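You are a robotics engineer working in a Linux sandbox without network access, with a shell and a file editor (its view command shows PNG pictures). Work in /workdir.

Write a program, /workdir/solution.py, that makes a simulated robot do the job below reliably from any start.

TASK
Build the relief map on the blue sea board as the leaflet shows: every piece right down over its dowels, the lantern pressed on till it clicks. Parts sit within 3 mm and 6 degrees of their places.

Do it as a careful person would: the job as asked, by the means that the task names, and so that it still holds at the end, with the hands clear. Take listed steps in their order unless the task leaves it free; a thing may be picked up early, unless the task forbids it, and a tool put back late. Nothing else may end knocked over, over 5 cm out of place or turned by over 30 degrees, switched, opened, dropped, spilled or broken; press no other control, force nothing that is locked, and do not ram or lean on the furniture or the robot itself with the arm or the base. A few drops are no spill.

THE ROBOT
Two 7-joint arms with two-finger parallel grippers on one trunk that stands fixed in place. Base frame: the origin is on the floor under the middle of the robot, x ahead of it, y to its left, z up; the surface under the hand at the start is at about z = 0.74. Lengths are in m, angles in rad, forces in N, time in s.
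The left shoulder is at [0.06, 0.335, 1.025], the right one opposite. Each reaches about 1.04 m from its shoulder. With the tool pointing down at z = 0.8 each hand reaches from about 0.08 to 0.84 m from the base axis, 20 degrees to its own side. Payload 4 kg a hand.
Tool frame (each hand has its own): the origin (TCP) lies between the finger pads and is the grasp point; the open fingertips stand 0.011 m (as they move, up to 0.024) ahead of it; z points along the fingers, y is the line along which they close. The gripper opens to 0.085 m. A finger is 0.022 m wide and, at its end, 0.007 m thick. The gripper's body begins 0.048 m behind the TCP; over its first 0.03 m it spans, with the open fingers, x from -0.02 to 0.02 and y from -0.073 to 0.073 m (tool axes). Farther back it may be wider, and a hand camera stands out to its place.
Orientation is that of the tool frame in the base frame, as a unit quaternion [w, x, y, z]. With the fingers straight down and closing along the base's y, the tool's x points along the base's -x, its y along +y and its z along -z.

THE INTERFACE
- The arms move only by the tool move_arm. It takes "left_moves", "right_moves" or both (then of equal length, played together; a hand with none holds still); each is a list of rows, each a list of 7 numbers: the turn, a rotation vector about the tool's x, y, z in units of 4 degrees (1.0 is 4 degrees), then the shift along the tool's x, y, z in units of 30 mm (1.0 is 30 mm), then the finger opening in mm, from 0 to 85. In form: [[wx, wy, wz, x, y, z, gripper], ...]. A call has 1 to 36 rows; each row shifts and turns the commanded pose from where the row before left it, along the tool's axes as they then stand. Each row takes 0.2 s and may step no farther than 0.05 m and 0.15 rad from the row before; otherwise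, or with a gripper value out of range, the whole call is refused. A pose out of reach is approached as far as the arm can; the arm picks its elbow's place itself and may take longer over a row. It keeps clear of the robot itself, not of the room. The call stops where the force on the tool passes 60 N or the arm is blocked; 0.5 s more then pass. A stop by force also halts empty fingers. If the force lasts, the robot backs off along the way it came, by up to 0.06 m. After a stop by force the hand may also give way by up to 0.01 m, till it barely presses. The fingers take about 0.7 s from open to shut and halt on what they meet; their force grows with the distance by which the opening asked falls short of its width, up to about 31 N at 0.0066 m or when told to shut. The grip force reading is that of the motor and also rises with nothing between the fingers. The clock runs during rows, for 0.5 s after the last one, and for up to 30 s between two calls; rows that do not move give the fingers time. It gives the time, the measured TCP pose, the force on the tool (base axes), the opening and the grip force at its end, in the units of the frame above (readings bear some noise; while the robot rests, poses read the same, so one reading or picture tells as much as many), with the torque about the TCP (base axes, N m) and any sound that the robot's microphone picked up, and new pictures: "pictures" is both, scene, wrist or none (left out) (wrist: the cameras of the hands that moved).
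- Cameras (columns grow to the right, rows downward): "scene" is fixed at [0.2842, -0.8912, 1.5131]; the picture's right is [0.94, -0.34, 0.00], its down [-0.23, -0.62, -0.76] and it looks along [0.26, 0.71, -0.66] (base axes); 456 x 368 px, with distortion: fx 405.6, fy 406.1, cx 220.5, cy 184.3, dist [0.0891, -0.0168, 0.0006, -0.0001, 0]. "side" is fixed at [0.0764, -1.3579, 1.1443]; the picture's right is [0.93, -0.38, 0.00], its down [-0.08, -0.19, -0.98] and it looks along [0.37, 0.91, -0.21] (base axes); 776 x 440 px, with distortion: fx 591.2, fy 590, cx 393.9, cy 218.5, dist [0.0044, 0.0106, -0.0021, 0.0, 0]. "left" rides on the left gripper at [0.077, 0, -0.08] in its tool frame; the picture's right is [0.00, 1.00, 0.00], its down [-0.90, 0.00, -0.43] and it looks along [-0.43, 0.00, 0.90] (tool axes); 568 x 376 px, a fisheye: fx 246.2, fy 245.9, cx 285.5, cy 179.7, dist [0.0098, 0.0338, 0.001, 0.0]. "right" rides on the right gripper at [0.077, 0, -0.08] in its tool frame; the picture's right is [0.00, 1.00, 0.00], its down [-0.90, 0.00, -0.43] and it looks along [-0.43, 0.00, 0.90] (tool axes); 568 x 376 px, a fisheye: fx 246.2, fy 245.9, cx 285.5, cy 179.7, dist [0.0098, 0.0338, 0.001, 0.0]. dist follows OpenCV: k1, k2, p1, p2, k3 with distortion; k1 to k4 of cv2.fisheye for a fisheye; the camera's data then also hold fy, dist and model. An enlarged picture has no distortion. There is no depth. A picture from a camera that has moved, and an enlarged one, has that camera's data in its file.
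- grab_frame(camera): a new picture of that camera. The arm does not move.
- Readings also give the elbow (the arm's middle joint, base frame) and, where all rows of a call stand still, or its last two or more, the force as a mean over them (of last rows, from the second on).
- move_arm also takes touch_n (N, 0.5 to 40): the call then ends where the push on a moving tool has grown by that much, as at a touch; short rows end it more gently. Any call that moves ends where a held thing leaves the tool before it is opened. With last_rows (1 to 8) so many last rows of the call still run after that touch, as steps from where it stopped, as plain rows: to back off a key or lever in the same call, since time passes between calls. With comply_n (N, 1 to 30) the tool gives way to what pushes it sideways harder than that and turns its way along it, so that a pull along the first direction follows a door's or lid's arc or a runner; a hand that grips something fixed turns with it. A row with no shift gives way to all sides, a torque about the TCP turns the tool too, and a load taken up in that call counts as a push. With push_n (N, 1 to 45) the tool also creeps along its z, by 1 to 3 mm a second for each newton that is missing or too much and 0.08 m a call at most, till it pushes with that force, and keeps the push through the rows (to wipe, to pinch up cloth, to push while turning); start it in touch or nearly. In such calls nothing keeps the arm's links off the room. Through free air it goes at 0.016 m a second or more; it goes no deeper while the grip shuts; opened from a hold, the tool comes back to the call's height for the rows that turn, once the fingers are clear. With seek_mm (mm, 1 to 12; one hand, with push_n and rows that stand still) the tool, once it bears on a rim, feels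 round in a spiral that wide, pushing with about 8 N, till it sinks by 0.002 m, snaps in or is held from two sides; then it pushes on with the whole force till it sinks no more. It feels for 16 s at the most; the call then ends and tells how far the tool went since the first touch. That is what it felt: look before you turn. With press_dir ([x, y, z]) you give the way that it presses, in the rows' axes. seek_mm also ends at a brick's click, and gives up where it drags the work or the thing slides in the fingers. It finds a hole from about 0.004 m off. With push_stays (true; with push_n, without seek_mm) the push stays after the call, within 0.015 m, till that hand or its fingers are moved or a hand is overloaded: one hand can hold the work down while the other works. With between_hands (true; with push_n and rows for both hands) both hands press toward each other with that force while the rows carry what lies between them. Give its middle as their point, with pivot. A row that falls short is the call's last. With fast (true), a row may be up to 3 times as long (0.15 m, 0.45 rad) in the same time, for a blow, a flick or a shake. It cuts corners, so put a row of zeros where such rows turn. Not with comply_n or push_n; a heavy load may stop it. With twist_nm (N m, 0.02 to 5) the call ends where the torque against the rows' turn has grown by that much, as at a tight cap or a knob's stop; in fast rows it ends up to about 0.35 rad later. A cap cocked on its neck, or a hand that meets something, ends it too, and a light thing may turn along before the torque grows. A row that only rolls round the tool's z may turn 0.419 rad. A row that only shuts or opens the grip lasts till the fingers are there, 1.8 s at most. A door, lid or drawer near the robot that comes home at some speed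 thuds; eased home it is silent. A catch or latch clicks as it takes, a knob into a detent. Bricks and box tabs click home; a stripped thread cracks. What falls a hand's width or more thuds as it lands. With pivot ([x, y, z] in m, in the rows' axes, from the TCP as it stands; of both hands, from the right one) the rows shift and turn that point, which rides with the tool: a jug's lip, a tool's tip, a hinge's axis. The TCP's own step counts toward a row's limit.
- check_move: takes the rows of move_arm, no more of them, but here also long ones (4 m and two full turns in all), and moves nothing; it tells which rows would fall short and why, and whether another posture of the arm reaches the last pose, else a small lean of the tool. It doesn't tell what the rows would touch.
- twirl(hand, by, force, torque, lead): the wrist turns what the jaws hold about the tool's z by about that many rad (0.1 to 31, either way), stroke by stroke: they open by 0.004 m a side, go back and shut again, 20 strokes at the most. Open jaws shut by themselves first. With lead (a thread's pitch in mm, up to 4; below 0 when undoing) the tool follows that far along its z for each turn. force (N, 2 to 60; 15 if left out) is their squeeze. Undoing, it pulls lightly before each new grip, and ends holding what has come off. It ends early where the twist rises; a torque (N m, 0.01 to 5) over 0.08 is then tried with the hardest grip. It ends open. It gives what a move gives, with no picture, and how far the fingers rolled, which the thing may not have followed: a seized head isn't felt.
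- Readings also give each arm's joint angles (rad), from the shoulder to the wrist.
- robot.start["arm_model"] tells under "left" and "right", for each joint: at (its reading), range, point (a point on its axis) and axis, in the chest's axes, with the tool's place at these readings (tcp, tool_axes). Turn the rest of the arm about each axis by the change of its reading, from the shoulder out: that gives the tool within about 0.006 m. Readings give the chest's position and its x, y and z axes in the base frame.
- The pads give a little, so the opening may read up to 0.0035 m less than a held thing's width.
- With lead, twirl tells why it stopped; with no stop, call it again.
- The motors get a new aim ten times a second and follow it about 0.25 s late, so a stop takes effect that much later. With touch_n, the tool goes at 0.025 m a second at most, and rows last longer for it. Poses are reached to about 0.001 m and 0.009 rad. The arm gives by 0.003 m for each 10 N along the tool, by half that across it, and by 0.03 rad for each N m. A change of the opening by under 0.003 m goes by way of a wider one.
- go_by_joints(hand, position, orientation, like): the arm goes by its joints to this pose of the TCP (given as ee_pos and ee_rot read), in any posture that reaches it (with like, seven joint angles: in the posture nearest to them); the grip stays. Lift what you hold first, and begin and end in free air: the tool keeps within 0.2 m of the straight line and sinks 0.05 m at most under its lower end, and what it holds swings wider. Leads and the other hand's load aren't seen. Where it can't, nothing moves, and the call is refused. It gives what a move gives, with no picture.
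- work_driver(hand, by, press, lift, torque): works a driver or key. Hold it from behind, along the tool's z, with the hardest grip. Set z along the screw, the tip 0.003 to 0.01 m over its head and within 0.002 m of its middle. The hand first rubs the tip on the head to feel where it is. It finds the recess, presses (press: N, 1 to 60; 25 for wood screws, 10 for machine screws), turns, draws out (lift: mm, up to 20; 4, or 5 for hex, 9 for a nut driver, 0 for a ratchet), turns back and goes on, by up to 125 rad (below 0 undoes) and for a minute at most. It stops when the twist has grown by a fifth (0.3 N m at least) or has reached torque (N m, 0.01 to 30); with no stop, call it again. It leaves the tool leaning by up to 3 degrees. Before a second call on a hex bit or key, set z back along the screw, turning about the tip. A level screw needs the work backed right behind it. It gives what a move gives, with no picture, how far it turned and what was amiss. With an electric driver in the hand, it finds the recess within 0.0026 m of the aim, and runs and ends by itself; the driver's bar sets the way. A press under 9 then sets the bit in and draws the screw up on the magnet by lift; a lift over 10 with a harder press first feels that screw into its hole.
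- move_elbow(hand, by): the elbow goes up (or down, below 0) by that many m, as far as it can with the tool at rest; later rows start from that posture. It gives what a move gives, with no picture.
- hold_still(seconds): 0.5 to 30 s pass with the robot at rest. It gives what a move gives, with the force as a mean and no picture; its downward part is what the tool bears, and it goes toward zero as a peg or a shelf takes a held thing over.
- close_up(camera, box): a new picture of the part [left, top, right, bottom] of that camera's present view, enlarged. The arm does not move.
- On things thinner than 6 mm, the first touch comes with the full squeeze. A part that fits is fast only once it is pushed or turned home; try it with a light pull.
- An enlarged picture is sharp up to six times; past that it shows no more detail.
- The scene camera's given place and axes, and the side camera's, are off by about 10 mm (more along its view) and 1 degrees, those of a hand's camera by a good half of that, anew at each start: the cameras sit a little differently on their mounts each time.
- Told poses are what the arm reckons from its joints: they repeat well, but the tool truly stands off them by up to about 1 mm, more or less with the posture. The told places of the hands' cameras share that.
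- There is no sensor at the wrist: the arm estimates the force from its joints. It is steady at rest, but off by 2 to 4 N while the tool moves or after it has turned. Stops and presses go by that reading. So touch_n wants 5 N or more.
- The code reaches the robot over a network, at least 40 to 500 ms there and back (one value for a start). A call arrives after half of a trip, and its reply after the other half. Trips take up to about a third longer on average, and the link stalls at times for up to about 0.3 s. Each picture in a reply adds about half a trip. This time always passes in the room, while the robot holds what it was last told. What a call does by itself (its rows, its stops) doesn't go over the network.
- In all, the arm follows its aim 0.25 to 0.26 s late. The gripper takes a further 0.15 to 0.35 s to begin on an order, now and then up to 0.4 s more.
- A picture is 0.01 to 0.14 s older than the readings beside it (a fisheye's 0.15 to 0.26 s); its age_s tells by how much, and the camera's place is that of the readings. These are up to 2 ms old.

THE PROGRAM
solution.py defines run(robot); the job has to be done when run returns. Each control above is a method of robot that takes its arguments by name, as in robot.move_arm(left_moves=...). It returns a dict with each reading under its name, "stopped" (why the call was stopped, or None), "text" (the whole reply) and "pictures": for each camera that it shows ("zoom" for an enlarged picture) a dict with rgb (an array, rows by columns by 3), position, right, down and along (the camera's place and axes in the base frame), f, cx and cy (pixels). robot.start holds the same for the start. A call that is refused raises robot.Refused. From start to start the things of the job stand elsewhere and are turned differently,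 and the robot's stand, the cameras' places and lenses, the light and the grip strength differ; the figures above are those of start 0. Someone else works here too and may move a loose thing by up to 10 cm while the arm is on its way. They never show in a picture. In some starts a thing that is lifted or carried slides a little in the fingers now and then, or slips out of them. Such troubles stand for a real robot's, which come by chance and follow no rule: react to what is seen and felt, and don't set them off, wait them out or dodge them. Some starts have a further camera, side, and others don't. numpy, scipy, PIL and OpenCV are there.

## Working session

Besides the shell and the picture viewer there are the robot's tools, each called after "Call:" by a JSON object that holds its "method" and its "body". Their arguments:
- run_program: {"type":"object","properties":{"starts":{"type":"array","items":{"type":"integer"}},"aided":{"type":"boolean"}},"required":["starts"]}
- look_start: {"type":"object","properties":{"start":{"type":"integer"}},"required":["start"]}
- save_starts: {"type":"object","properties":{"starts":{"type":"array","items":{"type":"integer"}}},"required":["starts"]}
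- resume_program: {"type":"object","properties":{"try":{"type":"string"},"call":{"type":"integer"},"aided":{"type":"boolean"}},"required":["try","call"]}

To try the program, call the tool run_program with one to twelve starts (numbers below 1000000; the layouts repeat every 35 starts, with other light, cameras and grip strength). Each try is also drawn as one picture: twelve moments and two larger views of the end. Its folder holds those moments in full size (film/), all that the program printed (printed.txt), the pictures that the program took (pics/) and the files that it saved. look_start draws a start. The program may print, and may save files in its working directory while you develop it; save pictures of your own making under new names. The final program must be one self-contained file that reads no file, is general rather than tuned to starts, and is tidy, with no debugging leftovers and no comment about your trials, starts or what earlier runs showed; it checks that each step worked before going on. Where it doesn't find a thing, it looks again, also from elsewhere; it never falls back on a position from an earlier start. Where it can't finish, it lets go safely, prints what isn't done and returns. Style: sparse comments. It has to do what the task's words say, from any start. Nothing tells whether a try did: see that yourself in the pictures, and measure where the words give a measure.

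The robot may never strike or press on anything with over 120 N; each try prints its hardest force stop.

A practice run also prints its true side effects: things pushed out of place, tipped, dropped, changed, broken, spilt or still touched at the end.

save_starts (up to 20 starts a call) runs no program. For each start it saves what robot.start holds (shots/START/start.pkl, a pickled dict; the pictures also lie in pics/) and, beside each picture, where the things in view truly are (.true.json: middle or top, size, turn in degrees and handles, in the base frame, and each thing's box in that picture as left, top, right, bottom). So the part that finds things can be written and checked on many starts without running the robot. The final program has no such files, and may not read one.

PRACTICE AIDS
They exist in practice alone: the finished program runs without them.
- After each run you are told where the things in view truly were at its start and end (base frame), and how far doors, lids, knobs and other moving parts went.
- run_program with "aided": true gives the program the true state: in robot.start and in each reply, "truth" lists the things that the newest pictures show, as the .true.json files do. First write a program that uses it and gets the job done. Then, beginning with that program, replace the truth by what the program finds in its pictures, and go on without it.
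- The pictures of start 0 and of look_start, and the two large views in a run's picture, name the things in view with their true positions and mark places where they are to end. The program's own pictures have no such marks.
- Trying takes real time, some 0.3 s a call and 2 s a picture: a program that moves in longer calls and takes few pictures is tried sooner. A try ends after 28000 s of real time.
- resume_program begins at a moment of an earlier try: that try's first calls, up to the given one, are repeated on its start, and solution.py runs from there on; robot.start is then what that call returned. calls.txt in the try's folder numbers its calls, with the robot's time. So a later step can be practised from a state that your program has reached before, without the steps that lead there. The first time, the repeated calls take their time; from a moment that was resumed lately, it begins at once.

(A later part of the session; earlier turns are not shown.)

```bash
cd /workdir/runs; f() { awk -v a=$2 -v b=$3 '{n=substr($1,2,length($1)-2)+0; if(n>=a&&n<=b)print}' $1/notes.txt | grep -v "riddle\|put down\|check board\|slipped out\|chaos\|  set\|  off\|  board" | cut -c1-110 | sed 's/examine /ex /' | grep -v " ex .*\] 0\.[0-4]"; }; f 016_start21 165 400 | head -20; echo; f 016_start22 255 700 | grep -v "==\|plan\|width\|hold" | head -60; echo; f 016_start17 225 400 | head -32
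```

```text
[165] width 25.5 of 26.0 (-0.0 0.2 -0.7 | 0.2 -0.4 -0.1) [-0.1  1.2  0.1] None
[168] SETBACK DROP lighthouse [ 0.62 -0.07  0.89] 429.4 False
[175] ex lighthouse [ 0.64 -0.08  0.76] 0.95 261 [ 0.62 -0.07  0.79] tilt 0
[175] plan 0.0 direct
[177] take right lean -0 roll 0 moved (-0.1 -0.2 -0.0 | -0.2 -0.1 0.0)
[179] width 25.5 of 26.0 (0.1 0.2 -0.1 | 0.3 0.1 -0.2) [-0.1 -0.4  0.2] None
[181]   hold 0.96 123 (-0.5 -0.1 0.1 | 0.1 0.0 -0.0)
[185] == tower
[185] plan 0.3 direct
[187] trouble the tower is not where it was
[194] ex tower [ 0.57 -0.22  0.76] 0.90 88 [ 0.57 -0.22  0.76] tilt 4
[194] plan 0.3 direct
[196] take right lean 10 roll 0 moved (0.2 1.4 0.1 | -0.0 0.0 -0.0)
[198] width 26.5 of 27.0 (-0.0 0.1 0.2 | -0.2 -0.0 -0.1) [0.  1.1 0.6] None
[201] SETBACK DROP tower [0.68 0.04 0.9 ] 506.3 False
[264] ex tower [ 0.52 -0.31  0.76] 0.55 121 [ 0.5  -0.29  0.76] tilt 169
[275] trouble the tower is not to be seen
[287] ex tower [0.52 0.11 0.76] 0.50 116 [0.53 0.1  0.77] tilt 78
[291] ex tower [0.68 0.04 0.76] 0.50 125 [0.68 0.04 0.83] tilt 11
[303] ex tower [0.74 0.03 0.76] 0.50 101 [0.72 0.03 0.77] tilt 90

[255] SETBACK DROP tower [ 0.84 -0.08  0.93] 662.0 False
[262] ex tower [ 0.79 -0.13  0.77] 0.85 106 [ 0.8  -0.12  0.75] tilt 85
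[262] rescue 1.7
[266] take left lean 50 roll -0 moved (-0.8 -0.0 1.9 | 0.1 0.0 0.0)
[268] lay down [ 0.39 -0.01  0.74] lean -34 roll 0 tilt 0
[280] ex tower [ 0.4  -0.01  0.77] 0.86 91 [ 0.4  -0.01  0.76] tilt 4
[283] trouble the tower is not where it was
[289] ex tower [ 0.39 -0.    0.77] 0.88 104 [ 0.39 -0.01  0.76] tilt 1
[291] take left lean 10 roll -0 moved (0.3 -0.3 0.2 | -0.0 0.0 -0.0)
[304] take left lean -0 roll -0 moved (1.0 1.8 0.1 | -0.0 0.0 -0.0)
[314] take left lean 10 roll 0 moved (-1.2 0.1 0.1 | -0.0 -0.0 0.0)
[324] take left lean 20 roll -0 moved (-0.7 3.7 0.1 | 0.0 -0.0 -0.0)
[327] SETBACK DROP tree [ 0.54 -0.    0.85] 873.3 False
[334] ex tree [ 0.54 -0.08  0.77] 0.93 155 [ 0.54 -0.09  0.75] tilt 92
[334] rescue 1.1
[338] take right lean 50 roll 0 moved (-0.6 0.1 0.3 | 0.5 0.5 0.0)
[340] lay down [ 0.5  -0.32  0.74] lean -41 roll 0 tilt 0
[352] ex tree [ 0.5  -0.32  0.77] 0.98 105 [ 0.5  -0.32  0.76] tilt 1
[356] take left lean 20 roll -0 moved (-0.3 -1.0 0.3 | 0.0 0.0 0.0)
[367] take right lean 20 roll 0 moved (-1.1 -0.4 0.3 | -0.0 -0.0 0.0)
[377] take right lean 30 roll 0 moved (-1.6 -0.1 0.1 | -0.0 -0.0 0.0)
[382] SETBACK DROP lantern [0.67 0.01 0.9 ] 1042.0 False
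[404] trouble the lantern is not to be seen
[411] ex lantern [0.68 0.02 0.76] 0.68 133 [0.63 0.07 0.85] tilt 11
[411] rescue 0.6
[414] trouble the lantern is not where it was
[422] ex lantern [0.63 0.07 0.76] 0.89 103 [0.65 0.06 0.86] tilt 179
[422] rescue 13.2
[425] trouble the lantern is not where it was
[447] trouble the lantern is not to be seen
[469] trouble the lantern is not to be seen
[493] trouble the lantern is not to be seen
[515] trouble the lantern is not to be seen
[537] trouble the lantern is not to be seen
[561] trouble the lantern is not to be seen
[583] trouble the lantern is not to be seen
[605] trouble the lantern is not to be seen
[629] trouble the lantern is not to be seen
[651] trouble the lantern is not to be seen
[673] trouble the lantern is not to be seen

[227] SETBACK DROP lighthouse [ 0.59 -0.04  0.89] 597.3 False
[263] trouble the lighthouse is not to be seen
[289] trouble the lighthouse is not to be seen
[321] trouble the lighthouse is not to be seen
[341] ex lighthouse [ 0.62 -0.07  0.76] 0.89 284 [ 0.59 -0.09  0.79] tilt 92
[341] rescue 1.6
[344] take right lean 38 roll 15 moved (-0.2 -0.0 0.3 | 0.3 0.3 0.0)
[346] width 25.5 of 26.0 (-0.0 -0.2 0.1 | -0.2 0.0 0.0) [-1.   0.6  0.8] None
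[346] lay down [ 0.5  -0.33  0.74] lean -52 roll -0 tilt 0
[348]   hold 0.94 108 (0.1 -0.1 -0.2 | 0.0 0.0 0.0)
[357] ex lighthouse [ 0.5  -0.32  0.76] 0.93 241 [ 0.5  -0.33  0.77] tilt 0
[357] plan 0.0 direct
[359] take right lean 0 roll -0 moved (-0.2 0.5 0.2 | -0.0 -0.0 0.0)
[361] width 25.5 of 26.0 (0.4 0.6 -0.3 | -0.2 0.3 0.3) [0.8 0.3 0.6] None
[363]   hold 0.93 111 (-0.8 0.4 0.2 | -0.0 0.0 -0.0)
[367] == tower
[367] plan 0.2 direct
[369] take right lean 10 roll 0 moved (0.6 -1.0 -0.0 | 0.0 -0.0 -0.0)
[371] width 26.5 of 27.0 (-0.5 -0.4 0.2 | 0.3 0.0 -0.3) [-1.1 -1.8  1.9] None
[373]   hold 0.81 43 (-0.0 -0.2 0.0 | -0.0 -0.0 -0.0)
[377] == tree
[377] plan 0.1 direct
[380] take left lean -0 roll -0 moved (0.2 0.9 0.1 | -0.0 -0.0 0.0)
[382] width 24.8 of 25.0 (-0.1 -0.6 -0.2 | 0.0 0.2 0.1) [1.9 0.4 0.3] None
[385] SETBACK DROP tree [0.57 0.03 0.88] 988.3 False
[392] ex tree [0.55 0.01 0.76] 0.96 113 [0.55 0.01 0.78] tilt 0
[392] plan 1.1 direct
[394] take left lean 0 roll 0 moved (-0.2 -0.4 -0.1 | -0.2 -0.2 0.0)
[396] width 24.8 of 25.0 (-0.6 -0.7 -0.8 | 0.1 0.3 -0.3) [ 0.7 -0.2  2.3] None
[398]   hold 0.95 37 (-0.4 1.7 -2.5 | -0.8 -0.9 -0.0)
```

```bash
cd /workdir/dev; ls; wc -l src/*.py; cat build.py; cat src/a_head.py src/b_solids.py src/c_parts.py
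```

```text
ba.py
ba0.npy
ba0.py
ba_zoom.npy
base.py
board6.pkl
boards.pkl
build.py
col.py
d1.py
d2.py
drops.pkl
ed.py
eng.py
grip.py
h0.py
h1.py
j1.py
l2.py
leaf.py
leaflets.pkl
lg.py
m2.py
m3.py
m4.py
m5.py
m6.py
m7.py
mk.py
mkdrops.py
mock.py
mont.py
outl.pkl
outl.py
outl2.py
ov.py
ov2.py
p1.py
p2.py
parts0.pkl
poses.pkl
prof.py
r1.py
rect.py
sol.py
src
st.py
t1.py
t2.py
t3.py
t4.py
t5.py
t6.py
t7.py
t8.py
t9.py
x1.py
x2.py
x3.py
x_log.py
    75 src/a_head.py
   150 src/b_solids.py
   128 src/c_parts.py
   161 src/d_views.py
   160 src/e_arm.py
   302 src/f_plan.py
   152 src/f_right.py
   235 src/g_find.py
   153 src/g_hunt.py
   528 src/h_job.py
  2044 total
import glob, sys, os
here = os.path.dirname(os.path.abspath(__file__))
mods = sorted(glob.glob(here + '/src/[a-y]_*.py'))
text = '\n\n\n'.join(open(m).read().strip('\n') for m in mods) + '\n'
open(here + '/sol.py', 'w').write(text)
for extra in sys.argv[1:]:
    if extra != 'final': text += '\n\n' + open(extra).read()
if len(sys.argv) > 1: open(here + '/../solution.py', 'w').write(text)
print(len(text.splitlines()), 'lines')
"""Builds the relief map of the leaflet on the sea board with the two hand cameras."""
import contextlib
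import functools
import itertools
from dataclasses import dataclass

import cv2
import numpy as np
from numpy.linalg import inv, norm
from scipy.interpolate import CubicSpline
from scipy.optimize import least_squares
from scipy.spatial import cKDTree
from scipy.spatial.transform import Rotation

MM = 0.001
DEG = np.pi / 180
UP = np.array([0.0, 0.0, 1.0])
HANDS = ("left", "right")
SIDE = {"left": 1, "right": -1}


class Setback(Exception):
    """A step did not work out and may be tried again."""


# ---------------------------------------------------------------- poses

def frame(origin=(0, 0, 0), axes=np.eye(3)):
    pose = np.eye(4)
    pose[:3, :3], pose[:3, 3] = axes, origin
    return pose


def twist(x):
    return frame(x[:3], Rotation.from_rotvec(x[3:6]).as_matrix())


def untwist(pose):
    return np.r_[pose[:3, 3], Rotation.from_matrix(pose[:3, :3]).as_rotvec()]


def level(origin, yaw=0.0):
    return twist(np.r_[origin, 0, 0, yaw])


def shifted(pose, shift):
    return frame(shift) @ pose


def apply(pose, points):
    return points @ pose[:3, :3].T + pose[:3, 3]


def yaw_of(pose):
    return np.arctan2(pose[1, 0], pose[0, 0])


def tilt_of(pose):
    return np.arccos(np.clip(pose[2, 2], -1, 1))


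def wrap(angle):
    return (angle + np.pi) % (2 * np.pi) - np.pi


def unit(v):
    return v / (norm(v, axis=-1, keepdims=True) + 1e-12)


def grid(*axes):
    return np.stack(np.meshgrid(*axes, indexing="ij"), -1).reshape(-1, len(axes))


def spread(low, high, step):
    return np.linspace(low, high, int(np.ceil((high - low) / step - 1e-9)) + 1)


# ---------------------------------------------------------------- solids
# A solid's edges(eye) gives points, tangents, outward directions and which of them show as edges.

def circle(angles):
    return np.stack([np.cos(angles), np.sin(angles), 0 * angles], -1)


def stack(groups):
    return tuple(np.concatenate(column) for column in zip(*groups))


class Lathe:
    """A turned solid. The profile lists (radius, height) in mm from the foot up; lines are rims that show as creases."""

    def __init__(self, profile, at=(0, 0), lines=(), skip=()):
        self.r, self.z = np.array(profile, float).T * MM
        self.at = np.r_[at, 0] * MM
        self.lines, self.skip = list(lines), list(skip)
        self.low = self.at + [-self.r.max(), -self.r.max(), self.z[0]]
        self.high = self.at + [self.r.max(), self.r.max(), self.z[-1]]

    def contains(self, points):
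        q = points - self.at
        return np.hypot(q[..., 0], q[..., 1]) < np.interp(q[..., 2], self.z, self.r, left=0, right=0)

    def skin(self, fineness=1):
        heights = np.unique(np.r_[self.z, spread(self.z[0], self.z[-1], 5 * MM / fineness)])
        rings = np.interp(heights, self.z, self.r)[:, None, None] * circle(np.arange(12 * fineness) * np.pi / 6 / fineness)
        return (rings + heights[:, None, None] * UP).reshape(-1, 3) + self.at

    def edges(self, eye):
        eye = eye - self.at
        away, toward = np.hypot(*eye[:2]) + 1e-9, np.arctan2(eye[1], eye[0])
        r, z = np.r_[0, self.r, 0], np.r_[self.z[0], self.z, self.z[-1]]
        dr, dz = np.diff(r), np.diff(z)
        bias = dz * r[:-1] + dr * (eye[2] - z[:-1])
        groups = []
        for k in range(len(self.r)):
            angles = spread(0, 2 * np.pi, np.clip(0.012 * norm(eye) / self.r[k], 0.1, 0.26) if self.r[k] > 5 * MM else 0.45)[:-1]
            below, above = (dz[j] * away * np.cos(angles) > bias[j] for j in (k, k + 1))
            shows = (below | above) if k in self.lines else (below != above)
            out = circle(toward + angles)
            groups.append((self.r[k] * out + self.z[k] * UP, np.cross(UP, out), out, shows & (k not in self.skip)))
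        for k in np.flatnonzero(dz > 2.2 * MM):
            cosine = bias[k] / (dz[k] * away)
            count = int(dz[k] / (2.2 * MM) + 0.01)
            along = (np.arange(count)[:, None] + 0.5) / count
            for side in (-1, 1):
                out = circle(np.full(count, toward + side * np.arccos(np.clip(cosine, -1, 1))))
                step = dr[k] * out + dz[k] * UP
                groups.append((r[k] * out + z[k] * UP + along * step, unit(step), out, np.full(count, abs(cosine) < 0.95)))
        points, *rest = stack(groups)
        return (points + self.at, *rest)


class Slab:
    """A plate with an anticlockwise outline and holes (x, diameter) on its x axis, in mm, set in place by pose."""

    def __init__(self, outline, bottom, top, holes=(), pose=np.eye(4), marks=(), foot=True):
        self.outline = np.array(outline, float) * MM
        self.bottom, self.top, self.pose, self.foot = bottom * MM, top * MM, pose, foot
        self.holes = np.array(holes, float).reshape(-1, 2) * [MM, MM / 2]
        ring = np.roll(self.outline, -self.outline[:, 0].argmin(), 0)
        turn = ring[:, 0].argmax()
        self.lower, self.upper = ring[:turn + 1].T, np.r_[ring[turn:], ring[:1]][::-1].T
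        self.rim = self.sample(self.outline)
        self.prints = [self.sample(np.array(mark) * MM) for mark in marks]
        for x, radius in self.holes:
            out = circle(np.arange(20) * np.pi / 10)
            self.prints.append(([x, 0, 0] + radius * out, np.cross(out, UP)))
        self.low, self.high = self.skin().min(0), self.skin().max(0)

    @staticmethod
    def sample(outline):
        ring = np.c_[np.r_[outline, outline[:1]], np.zeros(len(outline) + 1)]
        length = np.r_[0, np.cumsum(norm(np.diff(ring, axis=0), axis=1))]
        stations = spread(0, length[-1], np.clip(length[-1] / 150, 2.5 * MM, 6 * MM))[:-1] + 1.1 * MM
        points, ahead = (np.stack([np.interp(stations + d, length, c) for c in ring.T], 1) for d in (0, 1e-5))
        return points, unit(ahead - points)

    def span(self, x):
        return np.interp(x, *self.lower, left=0, right=0), np.interp(x, *self.upper, left=0, right=0)

    def contains(self, points):
        q = apply(inv(self.pose), points)
        low, high = self.span(q[..., 0])
        return (q[..., 1] > low) & (q[..., 1] < high) & (q[..., 2] > self.bottom) & (q[..., 2] < self.top)

    def skin(self, fineness=1):
        inner = grid(*(spread(a, b, 8 * MM) for a, b in zip(self.outline.min(0), self.outline.max(0))), [self.top])
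        low, high = self.span(inner[:, 0])
        rims = [self.rim[0] + z * UP for z in np.linspace(self.bottom, self.top, fineness + 1)]
        return apply(self.pose, np.concatenate(rims + [inner[(inner[:, 1] > low) & (inner[:, 1] < high)]]))

    def edges(self, eye):
        eye = apply(inv(self.pose), eye)
        near, far = (self.top, self.bottom) if eye[2] > self.bottom else (self.bottom, self.top)
        groups = [(p + near * UP, t, np.cross(t, UP), np.ones(len(p), bool)) for p, t in [self.rim] + self.prints]
        points, tangents = self.rim[0] + far * UP, self.rim[1]
        out = np.cross(tangents, UP)
        groups.append((points, tangents, out, ((unit(eye - points) * out).sum(1) > 0.15) & self.foot))
        points, tangents, out, shows = stack(groups)
        return apply(self.pose, points), tangents @ self.pose[:3, :3].T, out @ self.pose[:3, :3].T, shows


class Body:
    """Solids that move as one. Those listed as hiding only block the view."""

    def __init__(self, solids, hiding=()):
        self.solids, self.bulk = list(solids), list(solids) + list(hiding)
        self.skin = np.concatenate([s.skin() for s in self.bulk])
        self.low, self.high = self.skin.min(0), self.skin.max(0)
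        self.middle, self.size = (self.low + self.high) / 2, self.high - self.low
        self.radius = norm(self.skin - self.middle, axis=1).max()

    def contains(self, points):
        inside = np.zeros(points.shape[:-1], bool)
        within = ((points > self.low) & (points < self.high)).all(-1)
        q = points[within]
        hit = np.zeros(len(q), bool)
        for s in self.bulk:
            near = ((q > s.low) & (q < s.high)).all(-1)
            if near.any():
                hit[near] |= s.contains(q[near])
        inside[within] = hit
        return inside

    def edges(self, eye):
        return stack([s.edges(eye) for s in self.solids])


def rectangle(x0, y0, x1, y1):
    return [(x0, y0), (x1, y0), (x1, y1), (x0, y1)]


def mirrored(half):
    return list(half) + [(x, -y) for x, y in half[::-1] if y]


def shore(length, width, radii):
    """The outline whose radii, in percent of an ellipse's, are given at even steps round it."""
    radii = np.array(radii.split(), float) / 100
    curve = CubicSpline(np.linspace(0, 2 * np.pi, len(radii) + 1), np.r_[radii, radii[0]], bc_type="periodic")
    angles = np.linspace(0, 2 * np.pi, 240, endpoint=False)
    return curve(angles)[:, None] * circle(angles)[:, :2] * [length / 2, width / 2]


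UPRIGHT = twist([0, 0, 0, np.pi / 2, 0, 0])
# ---------------------------------------------------------------- the kit
# Board frame, in mm: x along the long side toward the star, y away from the star, z up from the blue face.

BOARD_THICKNESS = 20 * MM
BOARD_HEIGHT = 0.74 + BOARD_THICKNESS  # till it has been measured
DOWELS = [  # x, y, height, diameter
    (-100, 62, 22, 6), (-62, 62, 34, 6), (-12, 62, 47, 9), (26, 62, 58, 6), (106, 62, 22, 6),
    (-114, -24, 22, 6), (-70, -24, 35, 9), (-41, -24, 46, 6), (40, -24, 23, 9), (64, -24, 34, 6), (106, -24, 22, 6),
    (-40, -86, 11, 9), (-8, -86, 11, 6),
]
STAR = circle(np.arange(8) * np.pi / 4)[:, :2] * np.tile([[18.8], [5.1]], (4, 1)) + [120.2, -84.7]
SEA = Slab(rectangle(-149.65, -109.65, 149.65, 109.65), -20, 0, marks=[STAR], foot=False)
BOARD = Body([SEA] + [Lathe([(d / 2, 0), (d / 2, h - 1.2), (d / 2 - 1.2, h)], (x, y), skip=[0]) for x, y, h, d in DOWELS])
SHEET = Slab(rectangle(-210, 0, 210, 300), -9, 0, pose=twist([0, 0, 2 * MM, 60 * DEG, 0, 0]), foot=False,
             marks=[rectangle(51, 12, 145, 84), rectangle(-202, 8, 202, 97)])
LEAFLET = Body([SHEET], [Slab(rectangle(-210, 0, 210, 200), 0, 3), Slab(rectangle(-150, 130, 150, 200), 0, 200)])


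@dataclass(eq=False)
class Kind:
    """A sort of part. It is held at grip (x, z), depth behind the fingertips, with the pads turned by skew."""
    name: str
    body: Body
    tints: tuple  # by which it stands out from the table
    grip: tuple = (0, 0)
    depth: float = 6
    skew: float = 0
    symmetry: int = 1  # equal poses in a full turn; 0 for a turned part
    warmth: float = 0  # of a grey part: the log of its red/blue against the table's

    @property
    def round(self):
        return self.symmetry == 0

    @property
    def flat(self):
        return len(self.body.bulk) == 1 and not self.round

    @property
    def axis(self):
        return UP if self.round else circle(np.array(self.skew))

    @property
    def steady(self):
        """The tilt from which it surely falls back upright."""
        return (12 if self.round else 66 if self.flat else 36) * DEG


def layer(name, tint, size, holes, radii, grip=0, skew=0, warmth=0):
    return Kind(name, Body([Slab(shore(*size, radii), 0, 12, holes)]), (tint,), (grip, 0), skew=skew * DEG, warmth=warmth)


TINTS = {  # log of red/green, blue/green and green, each against the table's
    "table": (0, 0, 0), "shade": (0.03, -0.04, -0.45), "white": (-0.04, 0.03, 0.38), "sand": (0.02, -0.39, 0.3),
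    "green": (-0.28, -0.8, 0.1), "fir": (-0.48, -0.34, -0.55), "brown": (0.34, -0.43, -0.29),
    "walnut": (0.38, -0.17, -0.9), "red": (0.85, -0.06, -0.87), "blue": (-0.51, 0.32, -0.05),
}

LONG_BEACH = layer(
    "long beach", "sand", (252, 57), [(-103, 7), (-65, 7), (-15, 10), (23, 7), (103, 7)],
    "98.9 99.2 100.5 102.2 103.9 105.8 106.9 104.1 96.8 96.9 99.8 102.2 95.2 89.4 88.6 95.8 100.2 96.9 93.6 96.3 "
    "106.5 107.9 106.2 104.6 103.7 103.0 102.0 101.1 100.7 101.1 102.1 103.3 104.8 106.6 108.1 104.5 98.7 100.3 "
    "103.6 96.0 89.7 93.1 98.1 91.5 89.7 98.4 102.6 98.6 97.8 105.0 106.9 105.0 103.2 101.8 100.5 99.4", 3, -1.8)
MIDDLE_BEACH = layer(
    "middle beach", "sand", (132, 55), [(-44, 7), (0, 10), (29, 7)],
    "99.7 100.6 102.6 105.0 107.3 108.7 106.5 97.5 90.7 90.6 94.9 101.3 103.4 101.3 99.7 100.4 103.0 103.9 102.5 100.6 "
    "99.7 100.6 102.0 102.9 103.0 104.1 106.3 105.8 95.6 88.6 90.6 99.1 103.3 100.5 98.4 100.5 104.9 105.0 102.8 100.6",
    0, -6.2)
SHORT_BEACH = layer(
    "short beach", "sand", (112, 54), [(-32, 10), (-8, 7), (34, 7)],
    "99.9 101.7 104.4 103.6 97.1 94.7 97.4 99.6 97.4 94.7 97.1 103.6 104.4 101.6 "
    "99.9 101.7 105.1 106.6 98.8 93.0 97.0 99.0 94.3 92.0 101.3 107.5 105.1 101.7", 0, 1.2)
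LONG_GRASS = layer(
    "long grass", "green", (164, 49), [(-63, 7), (-13, 10), (25, 7)],
    "100.8 101.8 103.9 105.9 105.6 102.9 95.2 93.6 96.5 99.3 95.8 90.2 88.8 96.5 106.5 107.5 106.0 104.6 103.3 101.8 "
    "101.0 101.9 103.3 103.7 104.2 105.9 106.8 96.5 89.4 93.8 97.7 94.0 89.4 94.8 105.3 104.8 102.8 101.6 102.2 101.5",
    0, 4)
SHORT_GRASS = layer(
    "short grass", "green", (83, 44), [(-14.5, 10), (14.5, 7)],
    "99.6 101.1 104.2 107.2 109.2 107.8 99.6 92.1 90.8 96.2 105.1 108.0 105.8 101.5 "
    "99.5 101.1 103.8 103.3 103.9 106.1 104.8 97.0 92.5 95.6 105.6 108.8 105.6 101.6", 0, 5.8)
ROCK = layer(
    "rock", "shade", (59, 35), [(-13, 10), (11, 7)],
    "100.9 102.9 107.6 112.5 113.9 108.2 100.7 97.4 100.1 106.8 111.0 109.0 104.1 99.5 "
    "97.6 99.5 104.5 110.3 113.4 109.0 100.8 97.7 102.2 111.8 116.3 113.3 107.8 103.2", -1, warmth=-0.045)
LONG_HILL = layer(
    "long hill", "brown", (108, 41), [(-22, 10), (16, 7)],
    "100.0 101.9 105.6 108.7 105.4 93.9 89.5 93.4 101.7 104.3 102.8 102.3 102.5 101.0 "
    "99.7 101.5 105.0 105.6 98.3 95.7 100.0 99.9 94.0 92.7 102.9 108.7 105.4 101.8", 0, -6)
SHORT_HILL = layer(
    "short hill", "brown", (64, 34), [(-15, 10), (14, 7)],
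    "99.7 101.5 105.1 107.0 103.2 96.5 92.8 93.9 100.1 107.8 110.5 108.7 104.8 101.0 "
    "99.1 101.0 105.8 109.2 108.1 99.5 92.5 92.5 99.3 108.3 111.2 109.2 105.5 101.5", 0, -4)
SNOW = layer(
    "snow", "white", (78, 34), [(-21, 10), (17, 7)],
    "99.7 101.4 103.5 102.5 99.3 98.0 99.5 101.9 103.3 102.6 102.2 102.9 103.1 101.2 "
    "99.7 101.5 105.3 108.3 105.7 95.5 90.1 92.8 101.4 106.8 106.1 104.7 103.3 101.2", 0, -6)

HULL = Slab(mirrored([(-28, -8.9), (-12, -10.9), (12, -10.4), (24.8, -7), (35.8, 0)]), 0, 12, [(-16, 10), (16, 7)])
SAIL = Slab([(-22.5, 16), (-1, 16), (-1, 46)], -0.8, 0.8, pose=UPRIGHT, foot=False)
BOAT = Kind("boat", Body([HULL, Lathe([(1.4, 12), (1.4, 46)], skip=[0])], [SAIL]), ("walnut",))
DECK = Slab(mirrored([(-54.8, -7.8), (-52.8, -9.8), (52.8, -9.8), (54.8, -7.8)]), 0, 10.5, [(-43, 7), (43, 7)])
ARCH = [(-34.5, 10), (34.5, 10), (34.5, 14), (18, 21), (0, 23), (-18, 21), (-34.5, 14)]
BRIDGE = Kind("bridge", Body([DECK], [Slab(ARCH, z, z + 3.5, pose=UPRIGHT) for z in (-10, 6.5)]), ("red",), symmetry=2)
TREE = Kind("tree", Body([Lathe([(8, 0), (8, 13), (12.5, 13), (12.5, 28.4), (9.1, 36.3), (2.4, 44.3)], lines=[2])]),
            ("fir",), (0, 21), 11, symmetry=0)
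LIGHTHOUSE = Kind("lighthouse", Body([Lathe([(11.6, 0), (11.3, 20.6), (11.15, 33), (10.95, 47), (13, 47), (13, 50),
                                             (3, 50), (3, 55.5), (2, 56.5)], lines=[1, 2, 5])]),
                  ("white", "red"), (0, 48), 16, symmetry=0)
TOWER = Kind("tower", Body([Lathe([(11.5, 0), (11.5, 31), (13.5, 33.5), (13.5, 37)])], [Lathe([(13.2, 37), (13.2, 42)])]),
             ("shade",), (0, 35), 16, symmetry=0, warmth=0.075)
LANTERN = Kind("lantern", Body([Lathe([(9, 0), (9, 13), (9.5, 13), (9.5, 15), (4, 21)], lines=[2, 3, 4])]),
               ("red",), (0, 10), 7, symmetry=0)


def place(kind, x, y, z, turn=0):
    return kind, level(np.array([x, y, z]) * MM, turn * DEG)


LEAFLET_ORDER = [
    place(SHORT_BEACH, 72, -24, 0), place(MIDDLE_BEACH, -70, -24, 0), place(LONG_BEACH, 3, 62, 0),
    place(ROCK, 53, -24, 12), place(SHORT_GRASS, -55.5, -24, 12), place(LONG_GRASS, 1, 62, 12),
    place(SHORT_HILL, -55, -24, 24), place(LONG_HILL, 10, 62, 24),
    place(BOAT, -24, -86, 0), place(SNOW, 9, 62, 36),
    place(BRIDGE, 106, 19, 12, 90), place(LIGHTHOUSE, 64, -24, 24), place(TOWER, 26, 62, 48),
    place(TREE, -100, 62, 12), place(TREE, -62, 62, 24), place(TREE, -114, -24, 12), place(TREE, -41, -24, 36),
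    place(LANTERN, 64, -24, 74),
]
```

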